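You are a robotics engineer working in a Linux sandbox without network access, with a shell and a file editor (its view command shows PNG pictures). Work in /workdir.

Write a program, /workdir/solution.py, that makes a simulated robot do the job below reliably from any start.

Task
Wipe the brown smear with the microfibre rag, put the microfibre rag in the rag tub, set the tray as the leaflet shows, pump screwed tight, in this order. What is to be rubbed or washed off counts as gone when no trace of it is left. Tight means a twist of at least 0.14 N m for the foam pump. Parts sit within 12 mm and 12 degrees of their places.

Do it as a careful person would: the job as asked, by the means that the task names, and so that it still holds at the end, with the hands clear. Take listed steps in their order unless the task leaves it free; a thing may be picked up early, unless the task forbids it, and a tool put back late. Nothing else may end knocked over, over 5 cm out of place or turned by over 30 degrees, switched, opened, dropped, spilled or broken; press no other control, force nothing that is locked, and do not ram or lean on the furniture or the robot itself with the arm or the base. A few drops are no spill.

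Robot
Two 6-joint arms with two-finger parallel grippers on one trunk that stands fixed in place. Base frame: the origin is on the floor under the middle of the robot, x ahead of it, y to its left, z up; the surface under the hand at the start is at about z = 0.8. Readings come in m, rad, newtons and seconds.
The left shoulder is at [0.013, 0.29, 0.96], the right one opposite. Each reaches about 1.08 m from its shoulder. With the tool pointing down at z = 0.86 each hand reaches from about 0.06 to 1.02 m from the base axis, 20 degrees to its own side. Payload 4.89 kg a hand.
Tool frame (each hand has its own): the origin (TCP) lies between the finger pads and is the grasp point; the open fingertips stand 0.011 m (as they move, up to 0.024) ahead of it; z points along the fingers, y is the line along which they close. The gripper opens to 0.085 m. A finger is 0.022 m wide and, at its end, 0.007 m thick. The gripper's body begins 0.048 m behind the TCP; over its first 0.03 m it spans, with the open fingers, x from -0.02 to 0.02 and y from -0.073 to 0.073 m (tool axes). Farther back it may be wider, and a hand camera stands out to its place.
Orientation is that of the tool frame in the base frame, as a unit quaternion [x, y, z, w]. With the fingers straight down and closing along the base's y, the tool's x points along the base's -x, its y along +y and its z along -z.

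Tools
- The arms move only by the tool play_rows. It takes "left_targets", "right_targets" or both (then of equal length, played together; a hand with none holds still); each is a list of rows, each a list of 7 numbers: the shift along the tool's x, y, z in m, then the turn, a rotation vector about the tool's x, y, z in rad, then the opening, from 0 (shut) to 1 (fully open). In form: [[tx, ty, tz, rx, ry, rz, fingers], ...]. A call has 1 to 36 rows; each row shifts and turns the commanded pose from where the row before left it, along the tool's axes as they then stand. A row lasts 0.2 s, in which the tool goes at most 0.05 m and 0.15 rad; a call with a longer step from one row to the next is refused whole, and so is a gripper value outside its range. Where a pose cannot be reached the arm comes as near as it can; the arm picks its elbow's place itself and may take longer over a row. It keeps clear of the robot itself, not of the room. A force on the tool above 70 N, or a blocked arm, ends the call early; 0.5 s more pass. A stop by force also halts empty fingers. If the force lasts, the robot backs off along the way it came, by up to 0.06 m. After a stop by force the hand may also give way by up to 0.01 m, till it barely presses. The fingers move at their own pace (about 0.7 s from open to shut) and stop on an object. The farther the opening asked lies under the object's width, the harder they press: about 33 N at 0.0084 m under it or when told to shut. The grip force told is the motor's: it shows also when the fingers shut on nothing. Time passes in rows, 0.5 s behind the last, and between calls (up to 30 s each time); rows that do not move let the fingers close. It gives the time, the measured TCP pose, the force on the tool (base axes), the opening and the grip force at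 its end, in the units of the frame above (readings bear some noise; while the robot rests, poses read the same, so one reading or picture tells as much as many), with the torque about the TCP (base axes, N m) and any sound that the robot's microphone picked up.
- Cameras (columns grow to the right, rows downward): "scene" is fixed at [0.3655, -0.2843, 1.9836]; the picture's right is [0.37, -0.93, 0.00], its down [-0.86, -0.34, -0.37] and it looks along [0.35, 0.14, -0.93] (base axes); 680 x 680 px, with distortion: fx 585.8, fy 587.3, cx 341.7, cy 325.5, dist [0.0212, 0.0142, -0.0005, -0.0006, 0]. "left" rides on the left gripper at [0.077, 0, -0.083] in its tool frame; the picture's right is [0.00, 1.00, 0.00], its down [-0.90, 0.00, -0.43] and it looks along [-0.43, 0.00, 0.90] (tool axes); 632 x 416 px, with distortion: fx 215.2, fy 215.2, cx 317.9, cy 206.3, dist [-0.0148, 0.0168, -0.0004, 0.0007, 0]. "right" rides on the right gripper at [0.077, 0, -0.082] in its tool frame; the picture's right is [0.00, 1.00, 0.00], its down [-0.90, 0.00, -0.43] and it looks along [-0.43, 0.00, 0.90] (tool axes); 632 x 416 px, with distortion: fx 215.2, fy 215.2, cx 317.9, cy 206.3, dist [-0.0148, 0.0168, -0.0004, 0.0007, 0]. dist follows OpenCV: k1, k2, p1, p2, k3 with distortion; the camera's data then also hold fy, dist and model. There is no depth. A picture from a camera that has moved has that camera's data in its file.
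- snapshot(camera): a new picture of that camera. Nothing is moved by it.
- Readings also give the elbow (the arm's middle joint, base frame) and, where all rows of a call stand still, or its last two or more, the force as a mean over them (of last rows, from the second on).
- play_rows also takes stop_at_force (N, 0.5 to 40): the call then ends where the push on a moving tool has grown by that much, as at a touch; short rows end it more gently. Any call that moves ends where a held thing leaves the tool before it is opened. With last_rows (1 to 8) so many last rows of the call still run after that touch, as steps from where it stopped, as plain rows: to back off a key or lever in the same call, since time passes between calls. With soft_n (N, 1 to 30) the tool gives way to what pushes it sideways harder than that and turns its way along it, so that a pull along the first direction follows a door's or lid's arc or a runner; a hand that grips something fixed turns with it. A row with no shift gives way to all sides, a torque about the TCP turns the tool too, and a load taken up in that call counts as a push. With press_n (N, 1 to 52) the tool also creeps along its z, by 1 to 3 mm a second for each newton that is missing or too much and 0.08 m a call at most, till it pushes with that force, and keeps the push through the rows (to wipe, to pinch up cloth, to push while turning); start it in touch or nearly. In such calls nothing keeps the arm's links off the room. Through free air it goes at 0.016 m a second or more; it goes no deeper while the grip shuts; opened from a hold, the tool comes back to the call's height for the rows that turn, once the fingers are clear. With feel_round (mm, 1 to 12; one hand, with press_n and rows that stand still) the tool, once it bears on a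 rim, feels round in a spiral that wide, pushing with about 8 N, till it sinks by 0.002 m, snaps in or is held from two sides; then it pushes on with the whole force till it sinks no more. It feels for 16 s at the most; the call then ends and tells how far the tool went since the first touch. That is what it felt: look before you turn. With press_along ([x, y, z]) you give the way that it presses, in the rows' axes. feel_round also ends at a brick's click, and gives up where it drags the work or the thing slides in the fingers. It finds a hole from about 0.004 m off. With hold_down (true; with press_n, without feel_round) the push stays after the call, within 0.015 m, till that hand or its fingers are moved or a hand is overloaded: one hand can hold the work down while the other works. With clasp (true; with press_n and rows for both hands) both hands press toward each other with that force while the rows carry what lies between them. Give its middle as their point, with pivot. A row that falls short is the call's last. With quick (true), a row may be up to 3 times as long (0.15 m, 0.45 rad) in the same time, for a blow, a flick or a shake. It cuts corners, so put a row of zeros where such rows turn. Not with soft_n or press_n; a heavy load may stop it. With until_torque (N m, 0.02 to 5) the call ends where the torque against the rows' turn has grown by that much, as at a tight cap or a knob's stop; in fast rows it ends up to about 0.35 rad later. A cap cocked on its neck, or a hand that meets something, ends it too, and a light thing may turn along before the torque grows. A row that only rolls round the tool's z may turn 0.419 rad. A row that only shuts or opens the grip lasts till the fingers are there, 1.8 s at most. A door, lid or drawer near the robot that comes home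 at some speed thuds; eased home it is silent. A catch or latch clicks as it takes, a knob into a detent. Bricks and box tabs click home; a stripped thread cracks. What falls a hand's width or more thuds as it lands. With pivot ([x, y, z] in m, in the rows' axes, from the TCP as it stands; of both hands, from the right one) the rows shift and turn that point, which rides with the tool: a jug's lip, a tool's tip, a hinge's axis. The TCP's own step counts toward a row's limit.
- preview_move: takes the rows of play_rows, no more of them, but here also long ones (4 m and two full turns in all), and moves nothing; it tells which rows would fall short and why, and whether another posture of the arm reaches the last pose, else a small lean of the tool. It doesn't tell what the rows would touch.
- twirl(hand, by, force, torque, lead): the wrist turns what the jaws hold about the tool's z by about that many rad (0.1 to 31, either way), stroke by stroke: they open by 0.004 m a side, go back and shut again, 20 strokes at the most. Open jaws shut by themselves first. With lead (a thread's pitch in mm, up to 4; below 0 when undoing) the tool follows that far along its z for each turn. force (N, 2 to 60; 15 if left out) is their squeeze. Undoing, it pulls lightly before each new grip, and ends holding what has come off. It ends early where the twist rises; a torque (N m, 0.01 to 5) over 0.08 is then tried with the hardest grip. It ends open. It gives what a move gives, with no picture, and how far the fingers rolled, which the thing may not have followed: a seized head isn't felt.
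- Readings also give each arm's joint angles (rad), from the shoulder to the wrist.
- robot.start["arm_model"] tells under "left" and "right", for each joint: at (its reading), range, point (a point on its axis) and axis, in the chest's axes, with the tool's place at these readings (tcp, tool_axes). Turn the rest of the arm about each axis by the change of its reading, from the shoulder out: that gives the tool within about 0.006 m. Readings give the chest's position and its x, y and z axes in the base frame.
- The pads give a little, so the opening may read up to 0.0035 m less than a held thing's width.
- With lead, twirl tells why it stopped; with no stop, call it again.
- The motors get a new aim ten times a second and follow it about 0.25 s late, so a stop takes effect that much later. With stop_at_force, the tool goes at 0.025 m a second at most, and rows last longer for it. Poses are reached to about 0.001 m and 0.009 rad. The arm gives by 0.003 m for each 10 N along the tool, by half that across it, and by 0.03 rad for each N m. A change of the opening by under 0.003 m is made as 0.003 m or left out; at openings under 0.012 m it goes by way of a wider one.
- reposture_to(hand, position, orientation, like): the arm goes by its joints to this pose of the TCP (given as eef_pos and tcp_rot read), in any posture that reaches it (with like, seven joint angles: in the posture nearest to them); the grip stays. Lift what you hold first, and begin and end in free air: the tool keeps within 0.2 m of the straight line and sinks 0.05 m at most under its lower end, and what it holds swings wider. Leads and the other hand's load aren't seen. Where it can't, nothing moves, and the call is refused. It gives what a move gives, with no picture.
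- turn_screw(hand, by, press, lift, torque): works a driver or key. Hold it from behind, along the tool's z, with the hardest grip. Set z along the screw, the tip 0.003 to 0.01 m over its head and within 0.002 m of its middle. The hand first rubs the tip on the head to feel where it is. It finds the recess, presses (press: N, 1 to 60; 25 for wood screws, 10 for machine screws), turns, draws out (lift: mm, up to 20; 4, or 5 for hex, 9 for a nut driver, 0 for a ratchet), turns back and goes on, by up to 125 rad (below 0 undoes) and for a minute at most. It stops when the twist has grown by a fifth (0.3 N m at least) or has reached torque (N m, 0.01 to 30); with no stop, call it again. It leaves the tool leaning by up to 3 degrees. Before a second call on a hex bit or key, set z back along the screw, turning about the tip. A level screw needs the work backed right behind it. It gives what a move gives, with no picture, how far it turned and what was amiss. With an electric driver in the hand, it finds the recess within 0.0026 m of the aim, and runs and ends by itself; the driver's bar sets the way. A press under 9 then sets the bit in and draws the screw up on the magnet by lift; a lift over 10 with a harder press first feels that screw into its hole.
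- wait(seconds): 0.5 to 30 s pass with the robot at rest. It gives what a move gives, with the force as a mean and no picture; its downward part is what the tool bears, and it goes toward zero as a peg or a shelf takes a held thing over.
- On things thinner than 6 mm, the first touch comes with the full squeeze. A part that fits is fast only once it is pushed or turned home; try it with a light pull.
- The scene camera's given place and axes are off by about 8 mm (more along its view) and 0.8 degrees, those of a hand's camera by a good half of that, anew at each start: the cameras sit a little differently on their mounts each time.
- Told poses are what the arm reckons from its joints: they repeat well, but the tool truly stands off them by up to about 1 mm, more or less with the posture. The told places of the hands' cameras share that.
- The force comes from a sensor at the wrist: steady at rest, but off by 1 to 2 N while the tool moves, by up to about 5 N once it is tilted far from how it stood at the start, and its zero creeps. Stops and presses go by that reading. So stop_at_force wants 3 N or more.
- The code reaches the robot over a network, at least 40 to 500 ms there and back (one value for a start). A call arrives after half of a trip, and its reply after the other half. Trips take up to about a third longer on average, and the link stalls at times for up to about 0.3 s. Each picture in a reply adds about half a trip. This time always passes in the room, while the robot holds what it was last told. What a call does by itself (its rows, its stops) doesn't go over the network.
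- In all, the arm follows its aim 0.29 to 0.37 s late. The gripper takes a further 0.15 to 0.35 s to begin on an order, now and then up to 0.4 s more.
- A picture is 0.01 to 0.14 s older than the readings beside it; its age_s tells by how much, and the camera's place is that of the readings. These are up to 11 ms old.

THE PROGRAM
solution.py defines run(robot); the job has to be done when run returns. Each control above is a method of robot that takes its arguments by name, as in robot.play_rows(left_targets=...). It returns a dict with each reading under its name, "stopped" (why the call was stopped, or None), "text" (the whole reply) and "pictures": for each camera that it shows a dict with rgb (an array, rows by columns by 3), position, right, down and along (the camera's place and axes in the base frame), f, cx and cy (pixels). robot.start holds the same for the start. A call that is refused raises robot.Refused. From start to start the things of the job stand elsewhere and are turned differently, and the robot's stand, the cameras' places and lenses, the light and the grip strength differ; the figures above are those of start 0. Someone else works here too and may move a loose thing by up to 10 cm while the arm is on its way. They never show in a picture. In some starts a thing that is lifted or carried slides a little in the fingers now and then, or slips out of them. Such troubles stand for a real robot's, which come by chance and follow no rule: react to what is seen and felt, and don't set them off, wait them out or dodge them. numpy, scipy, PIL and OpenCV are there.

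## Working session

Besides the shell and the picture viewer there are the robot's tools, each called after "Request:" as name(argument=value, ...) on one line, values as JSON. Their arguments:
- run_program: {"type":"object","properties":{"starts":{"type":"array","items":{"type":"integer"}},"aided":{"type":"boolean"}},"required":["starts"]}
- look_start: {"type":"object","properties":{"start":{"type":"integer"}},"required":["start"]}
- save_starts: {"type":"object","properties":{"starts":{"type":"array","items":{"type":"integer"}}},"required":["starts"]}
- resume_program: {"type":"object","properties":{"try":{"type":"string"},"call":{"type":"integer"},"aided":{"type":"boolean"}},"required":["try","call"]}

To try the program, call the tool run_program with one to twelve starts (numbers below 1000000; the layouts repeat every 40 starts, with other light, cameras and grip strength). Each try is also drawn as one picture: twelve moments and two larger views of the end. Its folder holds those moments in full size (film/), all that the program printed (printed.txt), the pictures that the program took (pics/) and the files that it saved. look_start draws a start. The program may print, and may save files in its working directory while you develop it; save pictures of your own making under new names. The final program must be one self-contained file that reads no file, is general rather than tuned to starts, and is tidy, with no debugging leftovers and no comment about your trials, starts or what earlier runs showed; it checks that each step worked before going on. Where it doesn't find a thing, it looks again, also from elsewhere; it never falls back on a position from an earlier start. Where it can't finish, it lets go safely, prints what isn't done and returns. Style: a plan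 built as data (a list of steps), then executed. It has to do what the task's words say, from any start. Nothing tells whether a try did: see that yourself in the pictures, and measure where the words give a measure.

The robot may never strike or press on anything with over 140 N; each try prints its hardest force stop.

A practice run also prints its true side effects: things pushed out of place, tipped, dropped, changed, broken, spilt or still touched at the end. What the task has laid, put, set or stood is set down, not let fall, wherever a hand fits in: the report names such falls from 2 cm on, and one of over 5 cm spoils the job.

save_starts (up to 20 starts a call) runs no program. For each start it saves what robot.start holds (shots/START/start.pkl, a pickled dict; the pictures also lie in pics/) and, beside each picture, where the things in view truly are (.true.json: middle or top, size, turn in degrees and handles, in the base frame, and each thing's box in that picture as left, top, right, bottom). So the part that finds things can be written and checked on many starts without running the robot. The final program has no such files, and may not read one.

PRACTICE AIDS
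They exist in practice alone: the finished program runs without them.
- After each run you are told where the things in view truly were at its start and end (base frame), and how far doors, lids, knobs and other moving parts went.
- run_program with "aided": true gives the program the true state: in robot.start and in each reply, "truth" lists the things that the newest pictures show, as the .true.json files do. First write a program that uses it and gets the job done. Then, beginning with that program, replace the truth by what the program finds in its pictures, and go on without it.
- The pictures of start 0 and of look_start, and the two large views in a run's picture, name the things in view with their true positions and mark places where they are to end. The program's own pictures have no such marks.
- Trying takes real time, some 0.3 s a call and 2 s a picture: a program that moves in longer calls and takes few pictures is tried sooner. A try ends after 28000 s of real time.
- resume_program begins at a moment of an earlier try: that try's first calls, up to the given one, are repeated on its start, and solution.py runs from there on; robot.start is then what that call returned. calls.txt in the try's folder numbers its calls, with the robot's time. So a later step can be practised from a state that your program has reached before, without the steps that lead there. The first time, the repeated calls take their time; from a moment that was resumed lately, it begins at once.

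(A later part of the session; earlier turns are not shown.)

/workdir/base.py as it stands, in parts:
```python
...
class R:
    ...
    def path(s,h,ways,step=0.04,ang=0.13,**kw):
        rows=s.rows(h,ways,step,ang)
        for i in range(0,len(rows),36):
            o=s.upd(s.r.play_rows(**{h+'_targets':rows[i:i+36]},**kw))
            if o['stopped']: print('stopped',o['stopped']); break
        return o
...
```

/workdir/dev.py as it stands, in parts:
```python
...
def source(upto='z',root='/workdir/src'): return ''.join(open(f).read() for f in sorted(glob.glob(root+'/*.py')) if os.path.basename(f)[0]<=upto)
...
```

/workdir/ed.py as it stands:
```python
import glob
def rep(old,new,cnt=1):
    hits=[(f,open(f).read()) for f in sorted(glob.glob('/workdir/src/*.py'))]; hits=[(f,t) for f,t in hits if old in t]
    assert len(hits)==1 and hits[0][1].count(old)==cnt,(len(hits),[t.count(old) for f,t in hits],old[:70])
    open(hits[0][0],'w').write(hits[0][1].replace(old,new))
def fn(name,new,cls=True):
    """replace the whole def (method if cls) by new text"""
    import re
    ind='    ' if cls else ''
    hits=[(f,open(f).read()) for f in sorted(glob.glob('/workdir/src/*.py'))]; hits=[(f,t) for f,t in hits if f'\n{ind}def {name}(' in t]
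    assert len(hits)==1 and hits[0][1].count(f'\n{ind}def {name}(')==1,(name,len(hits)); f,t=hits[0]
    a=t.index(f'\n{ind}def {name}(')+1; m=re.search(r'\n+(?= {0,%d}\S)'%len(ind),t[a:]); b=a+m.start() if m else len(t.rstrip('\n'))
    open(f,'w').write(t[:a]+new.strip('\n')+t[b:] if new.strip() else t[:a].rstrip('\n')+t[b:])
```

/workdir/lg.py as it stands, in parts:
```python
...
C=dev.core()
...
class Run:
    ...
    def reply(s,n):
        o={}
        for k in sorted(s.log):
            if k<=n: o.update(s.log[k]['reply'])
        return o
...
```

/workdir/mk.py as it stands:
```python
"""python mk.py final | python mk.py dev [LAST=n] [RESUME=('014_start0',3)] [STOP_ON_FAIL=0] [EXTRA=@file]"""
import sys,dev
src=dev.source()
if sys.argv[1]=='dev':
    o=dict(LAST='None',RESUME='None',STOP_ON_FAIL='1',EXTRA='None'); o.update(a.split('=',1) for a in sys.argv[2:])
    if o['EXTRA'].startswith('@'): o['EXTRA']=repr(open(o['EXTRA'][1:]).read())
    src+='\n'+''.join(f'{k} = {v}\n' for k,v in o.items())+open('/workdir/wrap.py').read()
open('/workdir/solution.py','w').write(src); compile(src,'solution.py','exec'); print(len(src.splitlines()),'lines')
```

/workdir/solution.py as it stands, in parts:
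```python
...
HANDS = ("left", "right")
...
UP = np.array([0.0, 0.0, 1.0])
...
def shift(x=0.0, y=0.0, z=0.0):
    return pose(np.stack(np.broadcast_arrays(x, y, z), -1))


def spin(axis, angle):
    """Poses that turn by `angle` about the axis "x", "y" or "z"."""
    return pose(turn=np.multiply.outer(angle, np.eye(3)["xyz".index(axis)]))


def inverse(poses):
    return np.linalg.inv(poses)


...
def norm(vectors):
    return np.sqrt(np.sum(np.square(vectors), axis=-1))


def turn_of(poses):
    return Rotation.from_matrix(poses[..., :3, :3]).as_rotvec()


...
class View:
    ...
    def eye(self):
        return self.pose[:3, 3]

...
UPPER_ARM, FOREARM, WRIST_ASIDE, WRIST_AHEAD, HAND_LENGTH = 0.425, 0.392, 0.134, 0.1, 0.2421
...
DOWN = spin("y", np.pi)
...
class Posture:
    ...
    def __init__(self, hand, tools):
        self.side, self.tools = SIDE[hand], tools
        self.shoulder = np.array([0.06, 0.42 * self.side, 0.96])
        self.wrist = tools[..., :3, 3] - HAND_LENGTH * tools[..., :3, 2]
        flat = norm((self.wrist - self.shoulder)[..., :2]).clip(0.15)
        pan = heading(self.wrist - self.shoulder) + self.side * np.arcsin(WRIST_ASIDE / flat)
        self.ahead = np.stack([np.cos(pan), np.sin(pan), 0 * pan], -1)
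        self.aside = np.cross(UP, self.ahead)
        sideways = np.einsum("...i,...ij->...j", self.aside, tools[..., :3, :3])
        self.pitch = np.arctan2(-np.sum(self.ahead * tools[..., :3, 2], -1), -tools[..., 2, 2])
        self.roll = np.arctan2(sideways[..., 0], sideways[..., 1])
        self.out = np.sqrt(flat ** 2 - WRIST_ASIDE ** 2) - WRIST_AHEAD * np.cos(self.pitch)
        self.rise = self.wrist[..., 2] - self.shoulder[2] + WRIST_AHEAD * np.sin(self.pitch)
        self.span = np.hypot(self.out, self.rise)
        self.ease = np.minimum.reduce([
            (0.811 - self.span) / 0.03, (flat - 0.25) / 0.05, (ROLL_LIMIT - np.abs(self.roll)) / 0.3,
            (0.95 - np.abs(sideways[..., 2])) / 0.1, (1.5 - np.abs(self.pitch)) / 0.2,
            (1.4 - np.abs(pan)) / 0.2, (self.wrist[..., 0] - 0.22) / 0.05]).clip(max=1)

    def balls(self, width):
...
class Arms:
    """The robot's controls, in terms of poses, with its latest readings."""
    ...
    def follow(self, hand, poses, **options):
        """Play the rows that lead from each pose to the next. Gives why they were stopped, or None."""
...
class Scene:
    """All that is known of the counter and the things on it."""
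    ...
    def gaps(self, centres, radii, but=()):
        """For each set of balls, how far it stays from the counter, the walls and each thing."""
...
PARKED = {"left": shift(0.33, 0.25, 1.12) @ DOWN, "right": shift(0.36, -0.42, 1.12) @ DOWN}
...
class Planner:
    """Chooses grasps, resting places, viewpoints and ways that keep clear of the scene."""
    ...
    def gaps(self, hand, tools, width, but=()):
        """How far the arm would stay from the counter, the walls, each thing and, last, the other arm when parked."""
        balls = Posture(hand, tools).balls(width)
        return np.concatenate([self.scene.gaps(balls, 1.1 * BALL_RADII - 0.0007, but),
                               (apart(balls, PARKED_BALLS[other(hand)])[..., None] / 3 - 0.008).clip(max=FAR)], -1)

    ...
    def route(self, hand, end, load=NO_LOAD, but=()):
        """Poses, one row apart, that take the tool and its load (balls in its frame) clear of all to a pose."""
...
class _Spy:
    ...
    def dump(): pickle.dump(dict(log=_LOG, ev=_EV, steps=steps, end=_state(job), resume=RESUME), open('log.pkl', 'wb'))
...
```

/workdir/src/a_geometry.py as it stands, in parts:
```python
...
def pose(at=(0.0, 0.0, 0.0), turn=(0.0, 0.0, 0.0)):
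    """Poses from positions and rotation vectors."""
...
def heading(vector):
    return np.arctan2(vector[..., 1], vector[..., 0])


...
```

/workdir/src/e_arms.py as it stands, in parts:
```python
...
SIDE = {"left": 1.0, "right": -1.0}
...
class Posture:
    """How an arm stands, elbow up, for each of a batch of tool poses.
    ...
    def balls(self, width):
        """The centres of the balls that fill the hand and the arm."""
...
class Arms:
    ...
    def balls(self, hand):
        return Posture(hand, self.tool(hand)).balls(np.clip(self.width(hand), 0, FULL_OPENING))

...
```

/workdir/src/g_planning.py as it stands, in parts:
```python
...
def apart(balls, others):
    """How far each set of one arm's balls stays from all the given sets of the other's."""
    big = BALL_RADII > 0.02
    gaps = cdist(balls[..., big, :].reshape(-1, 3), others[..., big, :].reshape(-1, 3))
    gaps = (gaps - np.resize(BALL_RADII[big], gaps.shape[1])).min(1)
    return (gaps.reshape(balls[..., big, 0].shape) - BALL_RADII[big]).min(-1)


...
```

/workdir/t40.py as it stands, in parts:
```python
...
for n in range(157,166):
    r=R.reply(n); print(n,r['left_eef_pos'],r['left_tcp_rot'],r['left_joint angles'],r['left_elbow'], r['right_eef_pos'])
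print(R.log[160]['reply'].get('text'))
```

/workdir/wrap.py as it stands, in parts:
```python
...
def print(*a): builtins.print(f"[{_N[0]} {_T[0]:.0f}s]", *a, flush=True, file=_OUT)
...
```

```bash
cd /workdir && cat > t42.py <<'E'
from lg import *
import glob
for d in sorted(glob.glob('runs/0[23]*_start*')):
    if not os.path.exists(d+'/log.pkl'): continue
    R=Run(d[5:])
    o=[]
    for e in R.ev:
        if e['what']!='view' and e['thing']=='stand':
            W=e['after']; o.append((e['n'],None if W is None else tuple(np.round(W[:2,3],3).tolist())+(round(float(np.degrees(C.heading(W[:3,0])))),),bool(e['out'])))
    s=int(d.split('start')[1]); print(s%40,d[5:],o,flush=True)
E
OMP_NUM_THREADS=1 python t42.py | sort -n | cut -c1-150
```

```text
0 029_start1040 [(23, (0.874, -0.385, -179), True)]
1 022_start1 [(23, (0.774, -0.335, 2), True), (102, (0.773, -0.332, 1), True)]
1 029_start1041 [(24, (0.773, -0.334, -178), True)]
1 030_start1081 [(23, (0.774, -0.335, -178), True)]
2 020_start2 [(24, (0.774, -0.365, 74), True)]
2 021_start2 [(23, (0.776, -0.359, 165), True)]
2 028_start1042 [(24, (0.777, -0.36, 166), True), (67, (0.777, -0.359, 165), True)]
3 028_start1043 [(24, (0.873, -0.234, -180), True), (124, (0.873, -0.233, 179), True)]
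3 030_start1083 [(24, (0.873, -0.235, 180), True), (115, (0.873, -0.236, 178), True)]
4 024_start1004 [(24, (0.773, -0.334, -180), True), (118, (0.774, -0.337, 180), True)]
4 031_start1204 [(23, (0.773, -0.335, 1), True), (106, (0.735, 0.063, -36), True)]
5 029_start1045 [(23, (0.773, -0.333, -179), True)]
6 020_start6 [(24, (0.922, -0.234, -174), True), (28, (0.922, -0.235, -180), True)]
6 022_start6 [(23, (0.923, -0.234, -179), True), (209, (0.922, -0.233, -179), True)]
6 028_start1046 [(24, (0.923, -0.233, -179), True)]
6 030_start1086 [(23, (0.923, -0.234, -179), True)]
7 029_start1047 [(23, (0.773, -0.233, -177), True)]
8 024_start1008 [(24, (0.823, -0.385, -179), True)]
8 031_start1208 [(23, (0.823, -0.384, 180), True)]
9 025_start1009 [(23, (0.822, -0.335, 179), True)]
9 027_start1009 [(23, (0.823, -0.334, 179), True)]
10 029_start1050 [(23, (0.824, -0.234, -180), True)]
11 024_start1011 [(23, (0.773, -0.336, -180), True)]
11 031_start1211 [(23, (0.773, -0.334, -179), True)]
12 020_start12 [(23, (0.77, -0.286, 88), True)]
12 022_start12 [(23, (0.769, -0.285, 176), True), (105, (0.769, -0.283, -4), True), (207, (0.766, -0.285, -5), True), (389, (0.709, -0.167, -72), True
12 023_start12 [(24, (0.769, -0.284, 177), True), (105, (0.769, -0.282, -3), True)]
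12 028_start1052 [(23, (0.768, -0.284, 176), True), (105, (0.768, -0.282, -5), True)]
13 024_start1013 [(23, (0.873, -0.335, -1), True)]
13 031_start1213 [(23, (0.873, -0.337, -179), True)]
14 024_start1014 [(24, (0.773, -0.334, -179), True)]
15 024_start1015 [(23, (0.753, -0.37, 155), True), (103, (0.752, -0.37, 154), True)]
15 031_start1215 [(23, (0.751, -0.371, 155), True), (103, (0.752, -0.371, 154), True)]
16 024_start1016 [(23, (0.874, -0.284, -180), True), (106, (0.872, -0.287, 0), True)]
17 020_start17 [(24, (0.703, -0.376, 113), True), (28, (0.703, -0.376, 113), False)]
17 021_start17 [(24, (0.711, -0.375, 167), True), (90, (0.711, -0.375, 167), True)]
17 028_start1057 [(23, (0.711, -0.376, 168), True), (91, (0.711, -0.377, 168), True)]
17 029_start1057 [(25, (0.711, -0.376, 168), True), (93, (0.711, -0.376, 167), True)]
18 024_start1018 [(23, (0.824, -0.284, -178), True)]
19 024_start1019 [(23, (0.823, -0.336, -179), True), (107, (0.823, -0.335, 180), True)]
19 031_start1219 [(23, (0.824, -0.335, -179), True), (115, (0.823, -0.334, -180), True)]
20 024_start1020 [(23, (0.823, -0.384, 179), True)]
21 020_start21 [(23, (0.77, -0.336, 113), True)]
21 022_start21 [(23, (0.773, -0.333, -180), True), (104, (0.774, -0.336, -178), True), (117, (0.773, -0.336, -180), True), (130, (0.773, -0.337, -179)
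21 023_start21 [(24, (0.773, -0.333, -180), True), (105, (0.774, -0.336, -178), True)]
21 028_start1061 [(24, (0.773, -0.335, -179), True), (104, (0.773, -0.337, 2), True)]
22 020_start22 [(24, (0.805, -0.315, 117), True)]
22 021_start22 [(24, (0.806, -0.313, 143), True), (105, (0.808, -0.314, 149), True), (178, (0.807, -0.314, 143), True), (184, (0.805, -0.315, 143), Tr
22 022_start22 [(24, (0.806, -0.313, 143), True), (105, (0.806, -0.314, 143), True)]
22 023_start22 [(24, (0.806, -0.313, 143), True), (151, (0.806, -0.314, 143), True)]
22 028_start1062 [(24, (0.807, -0.312, 142), True), (106, (0.807, -0.313, 143), True)]
23 024_start1023 [(23, (0.874, -0.383, 1), True), (106, (0.873, -0.384, -1), True)]
24 026_start1024 [(24, (0.774, -0.434, 1), True), (105, (0.774, -0.436, 177), True)]
24 031_start1224 [(25, (0.773, -0.434, -179), True), (107, (0.774, -0.438, 0), True)]
25 026_start1025 [(24, (0.874, -0.334, -179), True)]
26 020_start26 [(24, (0.872, -0.285, -78), True)]
26 021_start26 [(24, (0.874, -0.286, 179), True), (107, (0.874, -0.287, -1), True)]
26 028_start1066 [(23, (0.873, -0.286, 0), True), (116, (0.874, -0.287, 179), True)]
26 030_start1106 [(24, (0.873, -0.286, 180), True), (107, (0.873, -0.287, 179), True)]
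27 020_start27 [(23, (0.773, -0.435, -1), True)]
27 022_start27 [(24, (0.773, -0.434, -1), True), (106, (0.773, -0.433, 0), True)]
27 029_start1067 [(23, (0.772, -0.434, 0), True), (105, (0.773, -0.434, 0), True)]
28 026_start1028 [(23, (0.873, -0.433, -178), True)]
28 027_start1028 [(23, (0.872, -0.433, -178), True)]
28 030_start1108 [(23, (0.873, -0.433, 1), True)]
29 026_start1029 [(23, (0.823, -0.337, -2), True)]
30 026_start1030 [(23, (0.824, -0.336, -180), True)]
31 026_start1031 [(24, (0.773, -0.285, 179), True)]
32 020_start32 [(24, (0.918, -0.287, 78), True)]
32 022_start32 [(24, (0.922, -0.284, 180), True), (104, (0.923, -0.284, 180), True), (206, (0.943, -0.174, -91), True), (281, (0.943, -0.174, -91), Fa
32 026_start1032 [(23, (0.923, -0.286, 0), True), (105, (0.923, -0.288, 179), True)]
32 029_start1072 [(23, (0.923, -0.284, -180), True), (104, (0.923, -0.288, 178), True)]
32 030_start1112 [(24, (0.922, -0.285, 178), True), (105, (0.922, -0.288, 179), True)]
33 026_start1033 [(23, (0.873, -0.434, -180), True)]
34 027_start1034 [(23, (0.874, -0.334, -179), True)]
34 030_start1114 [(23, (0.874, -0.335, -179), True)]
35 027_start1035 [(24, (0.872, -0.383, 2), True)]
36 027_start1036 [(24, (0.82, -0.24, 171), True)]
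37 027_start1037 [(24, (0.873, -0.385, -179), True)]
38 027_start1038 [(25, (0.872, -0.383, -179), True)]
39 020_start39 [(23, (0.866, -0.34, 68), True)]
39 022_start39 [(23, (0.873, -0.334, -179), True)]
39 023_start39 [(23, (0.873, -0.333, -179), True)]
39 027_start1039 [(23, (0.874, -0.335, -179), True)]
39 030_start1079 [(23, (0.873, -0.334, 1), True)]
39 031_start1239 [(24, (0.873, -0.335, -180), True)]
```

```bash
cd /workdir && cat > t43.py <<'E'
from lg import *
import glob
rows=[]
for d in sorted(glob.glob('runs/0[23]*_start*')):
    if not os.path.exists(d+'/log.pkl'): continue
    R=Run(d[5:])
    for n,l in R.log.items():
        r=l['reply']
        if l['name']!='play_rows': continue
        h='left' if 'left_targets' in l['kw'] else 'right'
        q=np.array(r[h+'_joint angles']); 
        rows.append((C.SIDE[h]*q[0],q[1],q[3],q[4],q[5],q[6],*r[h+'_elbow'],h[0],d[5:],n,(r['stopped'] or '')[:70] if 'blocked' in (r['stopped'] or '') else ''))
        if 'body' in r.get('text','') or 'blocked' in r.get('text',''): print('BODY',rows[-1])
rows.sort(key=lambda r:-r[0])
seen=set()
for r in rows[:400]:
    k=(r[10],round(r[0],1),round(r[1],1))
    if k in seen: continue
    seen.add(k); 
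    if len(seen)<40: print(r)
E
OMP_NUM_THREADS=1 python t43.py | cut -c1-200; grep -l preview_move *.py | head; cat wrap.py
```

```text
BODY (np.float64(0.831), np.float64(0.576), np.float64(1.646), np.float64(2.632), np.float64(2.429), np.float64(1.047), 0.211, 0.244, 1.3171, 'l', '031_start1213', 160, 'stopped in row 12 (left hand):
BODY (np.float64(0.86), np.float64(0.73), np.float64(1.484), np.float64(2.609), np.float64(2.555), np.float64(1.1), 0.239, 0.201, 1.2771, 'l', '031_start1213', 162, '')
BODY (np.float64(0.86), np.float64(0.73), np.float64(1.485), np.float64(2.613), np.float64(2.555), np.float64(1.098), 0.239, 0.2001, 1.277, 'l', '031_start1213', 163, '')
BODY (np.float64(0.86), np.float64(0.73), np.float64(1.485), np.float64(2.613), np.float64(2.555), np.float64(1.098), 0.239, 0.2001, 1.277, 'l', '031_start1213', 164, '')
(np.float64(1.197), np.float64(-0.182), np.float64(2.534), np.float64(2.672), np.float64(0.911), np.float64(2.054), 0.0389, -0.346, 1.378, 'r', '020_start26', 37, '')
(np.float64(1.07), np.float64(0.368), np.float64(2.007), np.float64(1.506), np.float64(0.941), np.float64(0.466), 0.139, -0.5512, 1.3571, 'r', '024_start1019', 300, '')
(np.float64(1.014), np.float64(0.916), np.float64(1.285), np.float64(2.637), np.float64(2.553), np.float64(1.061), 0.2319, 0.1301, 1.2189, 'l', '022_start27', 123, '')
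(np.float64(1.014), np.float64(0.923), np.float64(1.274), np.float64(2.642), np.float64(2.56), np.float64(1.056), 0.2329, 0.1281, 1.216, 'l', '029_start1067', 125, '')
(np.float64(1.007), np.float64(0.154), np.float64(2.22), np.float64(1.829), np.float64(0.874), np.float64(0.791), 0.1011, -0.4711, 1.38, 'r', '026_start1030', 106, '')
(np.float64(0.993), np.float64(0.951), np.float64(1.26), np.float64(2.677), np.float64(2.55), np.float64(1.023), 0.2431, 0.1259, 1.2071, 'l', '029_start1067', 127, '')
(np.float64(0.979), np.float64(0.663), np.float64(1.583), np.float64(1.672), np.float64(2.407), np.float64(-0.855), 0.2, 0.1991, 1.295, 'l', '021_start22', 976, '')
(np.float64(0.974), np.float64(0.637), np.float64(1.578), np.float64(1.656), np.float64(2.391), np.float64(-0.862), 0.1959, 0.207, 1.302, 'l', '021_start22', 978, '')
(np.float64(0.96), np.float64(0.48), np.float64(1.936), np.float64(2.705), np.float64(0.902), np.float64(2.021), 0.178, -0.5769, 1.3368, 'r', '026_start1033', 113, '')
(np.float64(0.949), np.float64(0.243), np.float64(2.642), np.float64(3.203), np.float64(0.688), np.float64(1.836), 0.1247, -0.499, 1.3728, 'r', '028_start1062', 205, '')
(np.float64(0.948), np.float64(0.284), np.float64(2.22), np.float64(1.92), np.float64(0.675), np.float64(0.862), 0.1349, -0.5129, 1.368, 'r', '028_start1057', 253, '')
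(np.float64(0.946), np.float64(0.29), np.float64(2.215), np.float64(1.915), np.float64(0.675), np.float64(0.862), 0.137, -0.5138, 1.367, 'r', '021_start17', 307, '')
(np.float64(0.946), np.float64(0.284), np.float64(2.22), np.float64(1.922), np.float64(0.677), np.float64(0.866), 0.136, -0.513, 1.368, 'r', '029_start1057', 289, '')
(np.float64(0.932), np.float64(0.218), np.float64(2.014), np.float64(1.55), np.float64(1.326), np.float64(0.291), 0.121, -0.4899, 1.375, 'r', '024_start1015', 186, '')
(np.float64(0.929), np.float64(-0.003), np.float64(2.667), np.float64(2.805), np.float64(0.731), np.float64(1.752), 0.0649, -0.4152, 1.3849, 'r', '021_start17', 305, '')
(np.float64(0.925), np.float64(0.501), np.float64(1.693), np.float64(2.74), np.float64(1.787), np.float64(0.34), 0.1769, 0.253, 1.3331, 'l', '027_start1035', 338, '')
(np.float64(0.925), np.float64(0.002), np.float64(2.655), np.float64(2.789), np.float64(0.73), np.float64(1.749), 0.0661, -0.417, 1.3849, 'r', '028_start1057', 251, '')
(np.float64(0.923), np.float64(0.0), np.float64(2.651), np.float64(2.782), np.float64(0.735), np.float64(1.745), 0.0659, -0.4161, 1.3852, 'r', '029_start1057', 287, '')
(np.float64(0.922), np.float64(1.037), np.float64(1.203), np.float64(2.794), np.float64(2.515), np.float64(0.916), 0.275, 0.1239, 1.176, 'l', '029_start1067', 128, '')
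(np.float64(0.92), np.float64(1.033), np.float64(1.206), np.float64(2.793), np.float64(2.508), np.float64(0.918), 0.276, 0.125, 1.178, 'l', '022_start27', 126, '')
(np.float64(0.899), np.float64(0.168), np.float64(2.583), np.float64(2.567), np.float64(0.562), np.float64(1.358), 0.1098, -0.4709, 1.3791, 'r', '026_start1029', 332, '')
(np.float64(0.899), np.float64(0.354), np.float64(2.628), np.float64(3.386), np.float64(0.707), np.float64(1.908), 0.1569, -0.5311, 1.359, 'r', '028_start1062', 207, '')
(np.float64(0.895), np.float64(0.356), np.float64(1.731), np.float64(2.016), np.float64(0.995), np.float64(-1.693), 0.1581, -0.531, 1.358, 'r', '027_start1028', 307, '')
(np.float64(0.894), np.float64(-0.122), np.float64(2.238), np.float64(1.883), np.float64(1.033), np.float64(-2.009), 0.0331, -0.3761, 1.382, 'r', '024_start1015', 346, '')
(np.float64(0.894), np.float64(0.993), np.float64(1.183), np.float64(2.833), np.float64(2.464), np.float64(0.789), 0.2779, 0.138, 1.1919, 'l', '026_start1024', 124, '')
(np.float64(0.894), np.float64(-0.124), np.float64(2.239), np.float64(1.881), np.float64(1.035), np.float64(-2.007), 0.0319, -0.3749, 1.3819, 'r', '031_start1215', 312, '')
(np.float64(0.892), np.float64(0.298), np.float64(1.878), np.float64(2.278), np.float64(0.997), np.float64(-1.384), 0.144, -0.5129, 1.366, 'r', '030_start1108', 318, '')
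(np.float64(0.88), np.float64(0.859), np.float64(1.48), np.float64(3.021), np.float64(2.445), np.float64(0.75), 0.2601, 0.168, 1.2382, 'l', '024_start1015', 176, '')
(np.float64(0.88), np.float64(0.771), np.float64(1.295), np.float64(1.173), np.float64(0.995), np.float64(0.412), 0.254, -0.6441, 1.2651, 'r', '030_start1081', 318, '')
(np.float64(0.878), np.float64(0.775), np.float64(1.288), np.float64(1.168), np.float64(0.995), np.float64(0.414), 0.255, -0.644, 1.2639, 'r', '022_start1', 305, '')
(np.float64(0.876), np.float64(0.778), np.float64(1.285), np.float64(1.168), np.float64(0.995), np.float64(0.407), 0.2561, -0.6449, 1.2619, 'r', '029_start1041', 434, '')
(np.float64(0.871), np.float64(0.278), np.float64(2.32), np.float64(2.173), np.float64(0.81), np.float64(0.953), 0.1411, -0.5049, 1.3688, 'r', '026_start1030', 109, '')
(np.float64(0.871), np.float64(0.178), np.float64(2.285), np.float64(2.03), np.float64(0.81), np.float64(0.953), 0.1139, -0.4731, 1.378, 'r', '026_start1030', 111, '')
(np.float64(0.871), np.float64(-0.393), np.float64(2.487), np.float64(2.281), np.float64(1.358), np.float64(-0.855), -0.0399, -0.291, 1.353, 'r', '031_start1204', 188, '')
(np.float64(0.864), np.float64(-0.394), np.float64(2.566), np.float64(2.307), np.float64(1.29), np.float64(0.7), -0.041, -0.291, 1.3518, 'r', '030_start1108', 143, '')
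(np.float64(0.86), np.float64(0.136), np.float64(2.576), np.float64(3.225), np.float64(1.042), np.float64(2.417), 0.103, -0.4591, 1.381, 'r', '029_start1045', 100, '')
(np.float64(0.86), np.float64(0.73), np.float64(1.484), np.float64(2.609), np.float64(2.555), np.float64(1.1), 0.239, 0.201, 1.2771, 'l', '031_start1213', 162, '')
(np.float64(0.859), np.float64(0.672), np.float64(1.262), np.float64(1.941), np.float64(1.576), np.float64(0.014), 0.2271, 0.2149, 1.293, 'l', '021_start22', 1192, '')
(np.float64(0.859), np.float64(0.761), np.float64(1.34), np.float64(2.101), np.float64(1.571), np.float64(0.014), 0.246, 0.1931, 1.2681, 'l', '021_start22', 1195, '')


# ================================================================== DEV WRAPPER
import copy, builtins, pickle, time, traceback
_LOG, _EV, _N, _T = [], [], [0], [0.0]
_OUT = open('out.txt', 'w')
def print(*a): builtins.print(f"[{_N[0]} {_T[0]:.0f}s]", *a, flush=True, file=_OUT)
class _Spy:
    def __init__(s, robot): s._r = robot; s.start = robot.start; s.Refused = robot.Refused
    def __getattr__(s, name):
        f = getattr(s._r, name)
        def g(**kw):
            if _N[0] > 620: raise RuntimeError('too many calls')
            o = f(**kw); _N[0] += 1; _T[0] = o.get('time', _T[0])
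            _LOG.append(dict(n=_N[0], name=name, kw=kw, reply={k: v for k, v in o.items() if k != 'pictures'},
                             cam={h: {k: v for k, v in c.items() if k != 'rgb'} for h, c in (o.get('pictures') or {}).items()}))
            if o.get('stopped') and not ({'stop_at_force', 'until_torque'} & set(kw)): print('STOPPED', o['stopped'])
            return o
        return g
def _state(job):
    sc = job.scene
    return dict(n=_N[0], things={k: dict(pose=t.pose, lost=t.lost, riders=[r.name for r in t.riders], votes=t.votes) for k, t in sc.things.items()},
                low=sc.low.copy(), high=sc.high.copy(), smear=sc.smear, opening=dict(job.arms.opening),
                cams={h: dict(mount=c.mount, told_mount=c.told_mount, counter_colour=c.counter_colour) for h, c in job.arms.cameras.items()},
                job={k: (v.name if isinstance(v, Thing) else copy.deepcopy(v)) for k, v in vars(job).items() if k not in ('arms', 'scene', 'planner')})
def _restore(job, st):
    sc = job.scene
    for k, d in st['things'].items():
        t = sc[k]; t.pose, t.lost, t.votes, t.riders = d['pose'], d['lost'], d['votes'], [sc[r] for r in d['riders']]
    sc.low, sc.high, sc.smear = st['low'], st['high'], st['smear']; job.arms.opening = dict(st['opening'])
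    for k, v in st['job'].items(): setattr(job, k, sc[v] if k == 'held' and v else v)
def _spy_method(cls, name):
    f = getattr(cls, name)
    def g(self, thing, *a, **k):
        before = _state(_JOB[0]); out = f(self, thing, *a, **k)
        _EV.append(dict(what=name, n=_N[0], thing=thing.name, state=before, after=thing.pose, out=out, votes=thing.votes)); return out
    setattr(cls, name, g)
_JOB = []
for _m in ('track', 'track_in_hand', 'locate'): _spy_method(Scene, _m)
_view = Arms.view
def _view2(self, hand):
    v = _view(self, hand); _EV.append(dict(what='view', n=_N[0], hand=hand, state=_state(_JOB[0]))); return v
Arms.view = _view2
_take = Worker.take
def _take2(self, thing, tr):
    t = thing.pose @ tr.grasp
    print(f"take {thing.name} {tr.hand} cost {tr.cost:.2f} w {tr.width} tilt {np.degrees(lean(t @ DOWN)):.0f} roll {Posture(tr.hand, t).roll:.1f} to {tr.goal.support}"); return _take(self, thing, tr)
Worker.take = _take2
def run(robot):
    spy = _Spy(robot)
    if RESUME:
        old = pickle.load(open(f'/workdir/runs/{RESUME[0]}/log.pkl', 'rb')); spy.start = {}
        for l in old['log']:
            if l['n'] <= dict(old['steps'])[RESUME[1]]['n']: spy.start.update(l['reply'])
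    else: _LOG.append(dict(n=0, name='start', kw={}, reply={k: v for k, v in robot.start.items() if k != 'pictures'}, cam={}))
    job = Job(spy); _JOB.append(job); steps = []; first = 0; t0 = time.time(); c0 = time.process_time()
    if RESUME:
        old = pickle.load(open(f'/workdir/runs/{RESUME[0]}/log.pkl', 'rb')); first = RESUME[1]; st = dict(old['steps'])[first]
        _restore(job, st); _N[0] = st['n']
        for h in HANDS:
            l = [l for l in old['log'] if h in l['cam']][0]; r = [k for k in old['log'] if k['n'] == l['n'] - 1][0]['reply']
            c = job.arms.cameras[h] = Camera(dict(l['cam'][h], rgb=np.zeros((416, 632, 3))), pose(r[h + '_eef_pos'], Rotation.from_quat(r[h + '_tcp_rot']).as_rotvec()))
            vars(c).update(st['cams'][h])
        _LOG.extend(l for l in old['log'] if l['n'] <= st['n']); steps = [s for s in old['steps'] if s[0] < first]
    def dump(): pickle.dump(dict(log=_LOG, ev=_EV, steps=steps, end=_state(job), resume=RESUME), open('log.pkl', 'wb'))
    try:
        bad = []
        for k, step in list(enumerate(PLAN))[first:LAST]:
            steps.append((k, _state(job)))
            if not carry_out(job, step):
                bad.append(step.purpose)
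                if STOP_ON_FAIL or k == 0: break
            dump()
        steps.append((k + 1, _state(job)))
        if EXTRA: exec(EXTRA, globals(), dict(job=job, robot=spy))
        print('NOT DONE', bad, 'real', round(time.time() - t0), 'cpu', round(time.process_time() - c0))
    except Exception:
        print(traceback.format_exc()); builtins.print('CRASH', traceback.format_exc().splitlines()[-1])
    try: dump()
    except Exception as e: builtins.print('dump failed', e)
```

View /workdir/start0/pics/000_scene.png

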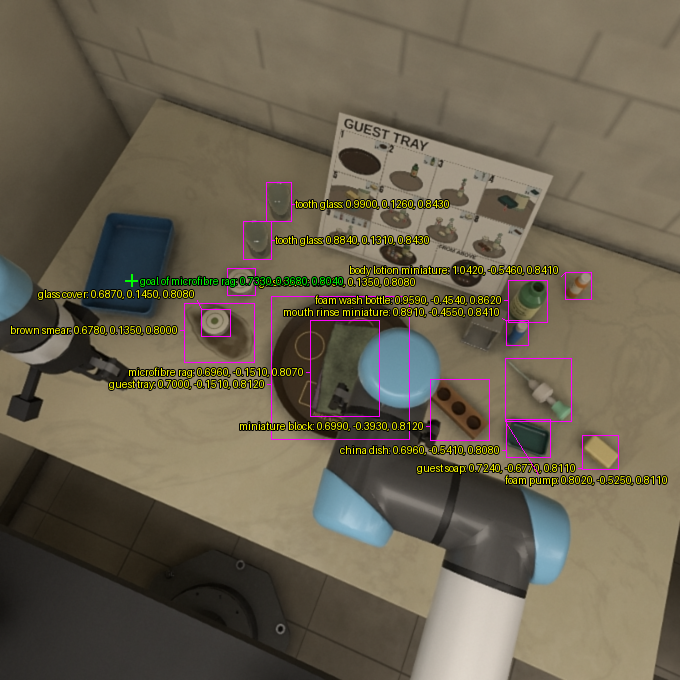

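```bash
cd /workdir && cat > t44.py <<'E'
from lg import *
np.set_printoptions(precision=3,suppress=True,linewidth=150)
def tool(r,h): return C.pose(r[h+'_eef_pos'],C.Rotation.from_quat(r[h+'_tcp_rot']).as_rotvec())
for name,ns in (('031_start1213',(160,162)),('029_start1067',(125,127,128)),('024_start1015',(176,))):
    R=Run(name)
    for n in ns:
        r=R.reply(n); P=C.Posture('left',tool(r,'left')); b=P.balls(.08); Q=C.Posture('right',tool(r,'right')); c=Q.balls(.06)
        print(name,n,'wrist',P.wrist,'apart',C.apart(b,c),'right',r['right_eef_pos'],'min x of forearm/wrist',b[-10:,0].min(), 'ease',P.ease)
        print(b[-8:].T)
R=Run('031_start1213')
for n in (162,163): print(R.log[n]['reply']['text'].splitlines()[-3:])
T=tool(R.reply(163),'left')
for row in R.log[164]['kw']['left_targets']: T=T@C.pose(row[:3],row[3:6])
print(T, C.Posture('left',T).wrist)
E
OMP_NUM_THREADS=1 python t44.py; grep -n "" runs/031_start1213/calls.txt | sed -n 158,166p | cut -c1-150
```

```text
031_start1213 160 wrist [ 0.39  -0.14   1.119] apart 0.16149689809926718 right [0.3625, -0.4224, 1.1216] min x of forearm/wrist 0.21634062576890073 ease 1.0
[[ 0.287  0.322  0.357  0.392  0.427  0.377  0.328  0.359]
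 [ 0.172  0.133  0.095  0.056  0.018 -0.028 -0.073 -0.107]
 [ 1.237  1.198  1.158  1.119  1.079  1.079  1.079  1.099]]
031_start1213 162 wrist [ 0.407 -0.19   1.081] apart 0.131362814072356 right [0.3597, -0.4187, 1.12] min x of forearm/wrist 0.24453298580725663 ease 1.0
[[ 0.313  0.347  0.381  0.415  0.449  0.398  0.347  0.377]
 [ 0.126  0.086  0.047  0.007 -0.033 -0.076 -0.12  -0.155]
 [ 1.199  1.159  1.12   1.081  1.042  1.042  1.042  1.061]]
029_start1067 125 wrist [ 0.341 -0.285  1.029] apart 0.09992451606271716 right [0.3591, -0.418, 1.1202] min x of forearm/wrist 0.23915413213899603 ease 1.0
[[ 0.295  0.323  0.351  0.379  0.407  0.35   0.293  0.317]
 [ 0.043 -0.002 -0.047 -0.092 -0.137 -0.172 -0.208 -0.246]
 [ 1.14   1.101  1.063  1.025  0.986  0.986  0.986  1.008]]
029_start1067 127 wrist [ 0.357 -0.281  1.018] apart 0.11059669462688321 right [0.3591, -0.4181, 1.1202] min x of forearm/wrist 0.24894905341447787 ease 1.0
[[ 0.306  0.335  0.363  0.392  0.421  0.365  0.308  0.333]
 [ 0.043 -0.001 -0.045 -0.089 -0.133 -0.17  -0.206 -0.244]
 [ 1.129  1.09   1.051  1.012  0.973  0.973  0.973  0.995]]
029_start1067 128 wrist [ 0.411 -0.265  0.986] apart 0.1520318568490131 right [0.3591, -0.4181, 1.1202] min x of forearm/wrist 0.28096614353157834 ease 1.0
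[[ 0.343  0.374  0.405  0.436  0.467  0.413  0.36   0.386]
 [ 0.047  0.006 -0.035 -0.076 -0.117 -0.157 -0.197 -0.231]
 [ 1.095  1.055  1.014  0.974  0.933  0.933  0.933  0.96 ]]
024_start1015 176 wrist [ 0.391 -0.191  1.028] apart 0.1181852574671018 right [0.6752, -0.1301, 1.0271] min x of forearm/wrist 0.2651616057708427 ease 1.0
[[ 0.325  0.355  0.385  0.415  0.445  0.393  0.342  0.366]
 [ 0.1    0.063  0.027 -0.009 -0.045 -0.088 -0.131 -0.161]
 [ 1.147  1.101  1.056  1.011  0.965  0.965  0.965  0.997]]
['chest position: [0.0001, 0.0001, 0.9598]', 'chest axes: [[1.0, 0.0, 0.0], [0.0, 1.0, -0.0001], [0.0, 0.0001, 1.0]]', 'stops so far: 1']
['chest position: [0.0001, 0.0001, 0.9598]', 'chest axes: [[1.0, 0.0, 0.0], [0.0, 1.0, 0.0], [0.0, 0.0, 1.0]]', 'stops so far: 1']
[[-0.296 -0.499  0.815  0.638]
 [-0.171  0.867  0.468 -0.157]
 [-0.94   0.    -0.342  0.908]
 [ 0.     0.     0.     1.   ]] [ 0.441 -0.27   0.991]
158:158 352.7 s snapshot
159:159 359.3 s play_rows
160:160 362.3 s play_rows
161:161 365.0 s play_rows
162:162 366.2 s play_rows
163:163 369.1 s play_rows
164:164 371.9 s play_rows
165:165 375.2 s play_rows
166:166 378.0 s play_rows
```

```bash
cd /workdir && cat > t45.py <<'E'
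from lg import *
import glob
rows=[]
for d in sorted(glob.glob('runs/0[23]*_start*')):
    if not os.path.exists(d+'/log.pkl'): continue
    R=Run(d[5:])
    for n,l in R.log.items():
        r=l['reply']
        if l['name']!='play_rows': continue
        h='left' if 'left_targets' in l['kw'] else 'right'
        q=np.array(r[h+'_joint angles']); 
        rows.append((round(C.SIDE[h]*(q[5]-np.pi/2),3),float(q[4]),float(C.SIDE[h]*q[6]),h[0],d[5:],n))
rows.sort(key=lambda r:-r[0])
for rr in (rows,rows[::-1]):
  seen=set()
  for r in rr[:400]:
    k=(r[4],round(r[0],1),round(r[1],1))
    if k in seen: continue
    seen.add(k); 
    if len(seen)<16: print(*r)
E
OMP_NUM_THREADS=1 python t45.py | cut -c1-200
python - <<'E'
import sys; sys.path.insert(0,'/workdir')
import dev
src=dev.source()+'''
def made(hand,W,pitch,s,roll):
    P=Posture(hand,shift(*W)@DOWN@shift(z=HAND_LENGTH)); a,b=P.ahead,P.aside
    z=np.cos(s)*(-np.sin(pitch)*a-np.cos(pitch)*UP)+np.sin(s)*b
    y0=b-z*(b@z); y0/=norm(y0); x0=np.cross(y0,z)
    T=np.eye(4); T[:3,:3]=np.c_[x0,y0,z]; T[:3,3]=W
    return T@spin("z",roll)@shift(z=HAND_LENGTH)
def run(robot):
    A=Arms(robot); out=open('probe.txt','w')
    for sign in (1,-1):
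      for pitch in (-1.3,-.9,-.5,0,.5):
        for roll in (-2.7,-1.8,-.9,0,.9,1.8,2.7):
            W=np.array([.55,.15,1.15]); ss=np.r_[0,.3,np.arange(.55,1.4,.03)]
            P=np.array([A.tool('left')]+[made('left',W,pitch,sign*s,roll) for s in ss])
            st=inverse(P[:-1])@P[1:]; rows=np.c_[st[:,:3,3],turn_of(st),np.ones(len(st))]
            try: t=robot.preview_move(left_targets=rows.tolist())['text']
            except robot.Refused as e: t='REFUSED '+str(e)
            out.write(f"## {sign} {pitch} {roll} {Posture('left',P[3]).roll:.2f}\\n{t}\\n"); out.flush()
'''
open('/workdir/solution.py','w').write(src)
E
```

```text
1.157 1.096 -0.967 r 027_start1036 131
1.157 1.311 -0.963 r 027_start1036 132
1.154 1.257 -0.963 r 026_start1032 120
1.15 1.229 -0.946 r 026_start1032 121
1.149 1.051 -0.972 r 026_start1032 119
1.133 0.909 -0.897 r 027_start1036 126
1.128 1.072 -0.944 r 024_start1018 113
1.124 0.819 -0.876 r 026_start1032 114
1.105 0.922 -0.817 r 024_start1018 118
1.102 3.293 0.833 r 024_start1014 138
1.102 1.019 -0.789 r 027_start1036 134
1.096 0.941 -0.784 r 026_start1032 122
1.089 1.78 -1.356 l 023_start12 116
1.088 1.138 -0.801 r 027_start1036 125
1.084 2.169 -1.695 r 021_start22 133
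-1.142 0.841 0.935 l 023_start39 129
-1.049 1.838 1.546 l 028_start1062 214
-1.033 1.388 1.271 l 031_start1211 122
-1.033 1.614 1.346 l 024_start1015 114
-1.026 1.393 1.267 l 024_start1011 116
-1.021 1.361 1.236 l 030_start1081 135
-1.021 1.381 1.239 l 023_start21 115
-1.019 1.391 1.237 l 028_start1061 114
-1.017 2.304 1.412 r 030_start1081 300
-1.014 2.311 1.408 r 029_start1041 416
-1.012 1.801 -1.99 l 029_start1045 176
-1.01 2.306 1.412 r 022_start1 287
-1.01 2.295 1.377 r 021_start22 1242
-1.009 2.299 1.377 r 028_start1062 458
-1.007 2.131 1.997 l 026_start1033 128
```

Request:
run_program(starts=[0], aided=true)

```text
start 0: the program ran to its end; ended at 9 s after 70 calls; force stops 0; side effects: none; picture: runs/032_start0/film.png
truly, at the start (base frame, m): microfibre rag middle [0.696, -0.151, 0.807], its own corners [[0.589, -0.116, 0.805], [0.586, -0.128, 0.808], [0.782, -0.091, 0.807], [0.786, -0.089, 0.805]], 53% lying open; brown smear middle [0.678, 0.135, 0.8], turned -90.0 degrees; tub top [0.733, 0.368, 0.804], turned -75.0 degrees; guest tray middle [0.7, -0.151, 0.812], turned -89.0 degrees; foam wash bottle middle [0.959, -0.454, 0.862], turned -127.0 degrees; miniature block middle [0.699, -0.393, 0.812], turned -114.0 degrees; body lotion miniature middle [1.042, -0.546, 0.841], turned -170.0 degrees; mouth rinse miniature middle [0.891, -0.455, 0.841], turned 96.0 degrees; face gel miniature middle [0.521, -0.405, 0.841], turned 45.0 degrees; tooth glass middle [0.884, 0.131, 0.843], turned -58.0 degrees; glass cover middle [0.793, 0.135, 0.808], turned -66.0 degrees; tooth glass middle [0.99, 0.126, 0.843], turned 9.0 degrees; glass cover middle [0.687, 0.145, 0.808], turned -147.0 degrees; china dish middle [0.696,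 -0.541, 0.808], turned 92.0 degrees; guest soap middle [0.724, -0.677, 0.811], turned 68.0 degrees; foam pump middle [0.802, -0.525, 0.811], turned -30.0 degrees
truly, at the end (base frame, m): microfibre rag middle [0.696, -0.151, 0.807], its own corners [[0.589, -0.116, 0.805], [0.586, -0.128, 0.808], [0.782, -0.091, 0.807], [0.786, -0.089, 0.805]], 53% lying open; brown smear middle [0.678, 0.135, 0.8], turned -90.0 degrees; tub top [0.733, 0.368, 0.804], turned -75.0 degrees; guest tray middle [0.7, -0.151, 0.812], turned -89.0 degrees; foam wash bottle middle [0.959, -0.454, 0.862], turned -127.0 degrees; miniature block middle [0.699, -0.393, 0.812], turned -114.0 degrees; body lotion miniature middle [1.042, -0.546, 0.841], turned -170.0 degrees; mouth rinse miniature middle [0.891, -0.455, 0.841], turned 96.0 degrees; face gel miniature middle [0.521, -0.405, 0.841], turned 45.0 degrees; tooth glass middle [0.884, 0.131, 0.843], turned -58.0 degrees; glass cover middle [0.793, 0.135, 0.808], turned -66.0 degrees; tooth glass middle [0.99, 0.126, 0.843], turned 9.0 degrees; glass cover middle [0.687, 0.145, 0.808], turned -147.0 degrees; china dish middle [0.696, -0.541, 0.808], turned 92.0 degrees; guest soap middle [0.724, -0.677, 0.811], turned 68.0 degrees; foam pump middle [0.802, -0.525, 0.811], turned -30.0 degrees
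```

```bash
cd /workdir && python mk.py dev STOP_ON_FAIL=0; head -c 1500 runs/032_start0/probe.txt; echo; cut -c1-190 runs/032_start0/probe.txt | paste - - | awk 'NR%1==0' | cut -c1-150 | head -75
```

```text
2302 lines
## 1 -1.3 -2.7 -2.70
every row is in reach
## 1 -1.3 -1.8 -1.80
left hand would fall short: row 26, 27, 28, 29, 30, 31 (row 26: the arm would meet the robot's body; short by 0.008 m and 0.035 rad; no clear posture reaches the last pose from here; it does with the tool turned by [-0.017, 0.0, -0.262] rad about the base axes)
## 1 -1.3 -0.9 -0.90
left hand would fall short: row 21, 22, 23, 24, 25, 26, 27, 28, 29, 30, 31 (row 21: the arm would meet the robot's body; short by 0.01 m and 0.035 rad; no clear posture reaches the last pose from here; it does with the tool turned by [-0.14, 0.07, 0.209] rad about the base axes)
## 1 -1.3 0 0.00
every row is in reach
## 1 -1.3 0.9 0.90
every row is in reach
## 1 -1.3 1.8 1.80
left hand would fall short: row 21, 22, 23, 24, 25, 26, 27, 28, 29, 30, 31 (row 21: the arm would meet the robot's body; short by 0.008 m and 0.035 rad; no clear posture reaches the last pose from here; it does with the tool turned by [-0.209, 0.105, 0.122] rad about the base axes)
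## 1 -1.3 2.7 2.70
left hand would fall short: row 26, 27, 28, 29, 30, 31 (row 26: the arm would meet the robot's body; short by 0.01 m and 0.035 rad; no clear posture reaches the last pose from here; it does with the tool turned by [0.192, -0.105, -0.157] rad about the base axes)
## 1 -0.9 -2.7 -2.70
every row is in reach
## 1 -0.9 -1.8 -1.80
left hand would fall short: row 25, 26, 27, 28, 29, 30, 31 (row 25: the arm would meet the robot's body; short by 0.009 m and 0.035 rad; no clear
## 1 -1.3 -2.7 -2.70	every row is in reach
## 1 -1.3 -1.8 -1.80	left hand would fall short: row 26, 27, 28, 29, 30, 31 (row 26: the arm would meet the robot's body; short by 0.008 m and 0.035 r
## 1 -1.3 -0.9 -0.90	left hand would fall short: row 21, 22, 23, 24, 25, 26, 27, 28, 29, 30, 31 (row 21: the arm would meet the robot's body; short by
## 1 -1.3 0 0.00	every row is in reach
## 1 -1.3 0.9 0.90	every row is in reach
## 1 -1.3 1.8 1.80	left hand would fall short: row 21, 22, 23, 24, 25, 26, 27, 28, 29, 30, 31 (row 21: the arm would meet the robot's body; short by 0
## 1 -1.3 2.7 2.70	left hand would fall short: row 26, 27, 28, 29, 30, 31 (row 26: the arm would meet the robot's body; short by 0.01 m and 0.035 rad;
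## 1 -0.9 -2.7 -2.70	every row is in reach
## 1 -0.9 -1.8 -1.80	left hand would fall short: row 25, 26, 27, 28, 29, 30, 31 (row 25: the arm would meet the robot's body; short by 0.009 m and 0.0
## 1 -0.9 -0.9 -0.90	left hand would fall short: row 19, 20, 21, 22, 23, 24, 25, 26, 27, 28, 29, 30, 31 (row 19: the arm would meet the robot's body; 
## 1 -0.9 0 -0.00	every row is in reach
## 1 -0.9 0.9 0.90	every row is in reach
## 1 -0.9 1.8 1.80	left hand would fall short: row 20, 21, 22, 23, 24, 25, 26, 27, 28, 29, 30, 31 (row 20: the arm would meet the robot's body; short 
## 1 -0.9 2.7 2.70	every row is in reach
## 1 -0.5 -2.7 -2.70	every row is in reach
## 1 -0.5 -1.8 -1.80	left hand would fall short: row 24, 25, 26, 27, 28, 29, 30, 31 (row 24: the arm would meet the robot's body; short by 0.006 m and
## 1 -0.5 -0.9 -0.90	left hand would fall short: row 18, 19, 20, 21, 22, 23, 24, 25, 26, 27, 28, 29, 30, 31 (row 18: the arm would meet the robot's bo
## 1 -0.5 0 0.00	every row is in reach
## 1 -0.5 0.9 0.90	every row is in reach
## 1 -0.5 1.8 1.80	left hand would fall short: row 19, 20, 21, 22, 23, 24, 25, 26, 27, 28, 29, 30, 31 (row 19: the arm would meet the robot's body; sh
## 1 -0.5 2.7 2.70	every row is in reach
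## 1 0 -2.7 -2.70	every row is in reach
## 1 0 -1.8 -1.80	left hand would fall short: row 24, 25, 26, 27, 28, 29, 30, 31 (row 24: the arm would meet the robot's body; short by 0.005 m and 0.
## 1 0 -0.9 -0.90	left hand would fall short: row 18, 19, 20, 21, 22, 23, 24, 25, 26, 27, 28, 29, 30, 31 (row 18: the arm would meet the robot's body;
## 1 0 0 0.00	every row is in reach
## 1 0 0.9 0.90	every row is in reach
## 1 0 1.8 1.80	left hand would fall short: row 19, 20, 21, 22, 23, 24, 25, 26, 27, 28, 29, 30, 31 (row 19: the arm would meet the robot's body; short
## 1 0 2.7 2.70	left hand would fall short: row 24, 25, 26, 27, 28, 29, 30, 31 (row 24: the arm would meet the robot's body; short by 0.005 m and 0.01
## 1 0.5 -2.7 -2.70	every row is in reach
## 1 0.5 -1.8 -1.80	left hand would fall short: row 26, 27, 28, 29, 30, 31 (row 26: the arm would meet the robot's body; short by 0.01 m and 0.035 rad
## 1 0.5 -0.9 -0.90	left hand would fall short: row 19, 20, 21, 22, 23, 24, 25, 26, 27, 28, 29, 30, 31 (row 19: the arm would meet the robot's body; s
## 1 0.5 0 0.00	every row is in reach
## 1 0.5 0.9 0.90	every row is in reach
## 1 0.5 1.8 1.80	left hand would fall short: row 20, 21, 22, 23, 24, 25, 26, 27, 28, 29, 30, 31 (row 20: the arm would meet the robot's body; short b
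## 1 0.5 2.7 2.70	left hand would fall short: row 23, 24, 25, 26, 27, 28, 29, 30, 31 (row 23: the arm would meet the robot's body; short by 0.006 m an
## -1 -1.3 -2.7 -2.70	every row is in reach
## -1 -1.3 -1.8 -1.80	every row is in reach
## -1 -1.3 -0.9 -0.90	every row is in reach
## -1 -1.3 0 -0.00	every row is in reach
## -1 -1.3 0.9 0.90	every row is in reach
## -1 -1.3 1.8 1.80	every row is in reach
## -1 -1.3 2.7 2.70	every row is in reach
## -1 -0.9 -2.7 -2.70	every row is in reach
## -1 -0.9 -1.8 -1.80	every row is in reach
## -1 -0.9 -0.9 -0.90	every row is in reach
## -1 -0.9 0 -0.00	every row is in reach
## -1 -0.9 0.9 0.90	every row is in reach
## -1 -0.9 1.8 1.80	every row is in reach
## -1 -0.9 2.7 2.70	every row is in reach
## -1 -0.5 -2.7 -2.70	every row is in reach
## -1 -0.5 -1.8 -1.80	every row is in reach
## -1 -0.5 -0.9 -0.90	every row is in reach
## -1 -0.5 0 0.00	every row is in reach
## -1 -0.5 0.9 0.90	every row is in reach
## -1 -0.5 1.8 1.80	every row is in reach
## -1 -0.5 2.7 2.70	every row is in reach
## -1 0 -2.7 -2.70	every row is in reach
## -1 0 -1.8 -1.80	every row is in reach
## -1 0 -0.9 -0.90	every row is in reach
## -1 0 0 0.00	every row is in reach
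## -1 0 0.9 0.90	every row is in reach
## -1 0 1.8 1.80	every row is in reach
## -1 0 2.7 2.70	every row is in reach
## -1 0.5 -2.7 -2.70	every row is in reach
## -1 0.5 -1.8 -1.80	every row is in reach
## -1 0.5 -0.9 -0.90	every row is in reach
## -1 0.5 0 0.00	every row is in reach
## -1 0.5 0.9 0.90	every row is in reach
## -1 0.5 1.8 1.80	every row is in reach
## -1 0.5 2.7 2.70	every row is in reach
```

```bash
cd /workdir && python - <<'E'
from ed import *
rep("""            (0.95 - np.abs(sideways[..., 2])) / 0.1, (1.5 - np.abs(self.pitch)) / 0.2,
""","""            (0.95 - np.abs(sideways[..., 2])) / 0.1, (1.5 - np.abs(self.pitch)) / 0.2,
            (0.81 + 0.21 * np.sin(self.side * self.roll + 1.1) ** 2 - self.side * sideways[..., 2]) / 0.06,
""")
E
cat > mkprobe.py <<'E'
import sys; sys.path.insert(0,'/workdir')
import dev
src=dev.source()+'''
import pickle
def run(robot):
    A=Arms(robot); sc=Scene({}); PL=Planner(sc,A); out=[]; G=np.random.default_rng(SEED)
    for h in HANDS: A.follow(h,PL.route(h,PARKED[h]))
    for hand in HANDS:
        n=0
        while n<700:
            p=G.uniform([.28,-.8,.82],[1.08,.55,1.15]); t=G.uniform(0,1.45); a=G.uniform(0,7)
            T=pose(p,t*np.array([np.cos(a),np.sin(a),0]))@spin("z",G.uniform(0,7))@DOWN
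            P=Posture(hand,T)
            if not 0<P.ease<(2 if n%4==0 else .6) or PL.gaps(hand,T[None],.085).min()<.001: continue
            try: way=PL.route(hand,T)
            except NoWay: continue
            n+=1
            way=way[np.unique(np.linspace(0,len(way)-1,min(len(way),37)).round().astype(int))]
            st=inverse(way[:-1])@way[1:]; rows=np.c_[st[:,:3,3],turn_of(st),np.ones(len(st))]
            try: t=robot.preview_move(**{hand+'_targets':rows.tolist()})['text']
            except robot.Refused as e: t='REFUSED '+str(e)
            out.append((hand,way,t))
    pickle.dump(out,open('probe.pkl','wb'))
SEED='''+sys.argv[1]+'\n'
open('/workdir/solution.py','w').write(src)
E
python mkprobe.py 1
```

```text
(no output)
```

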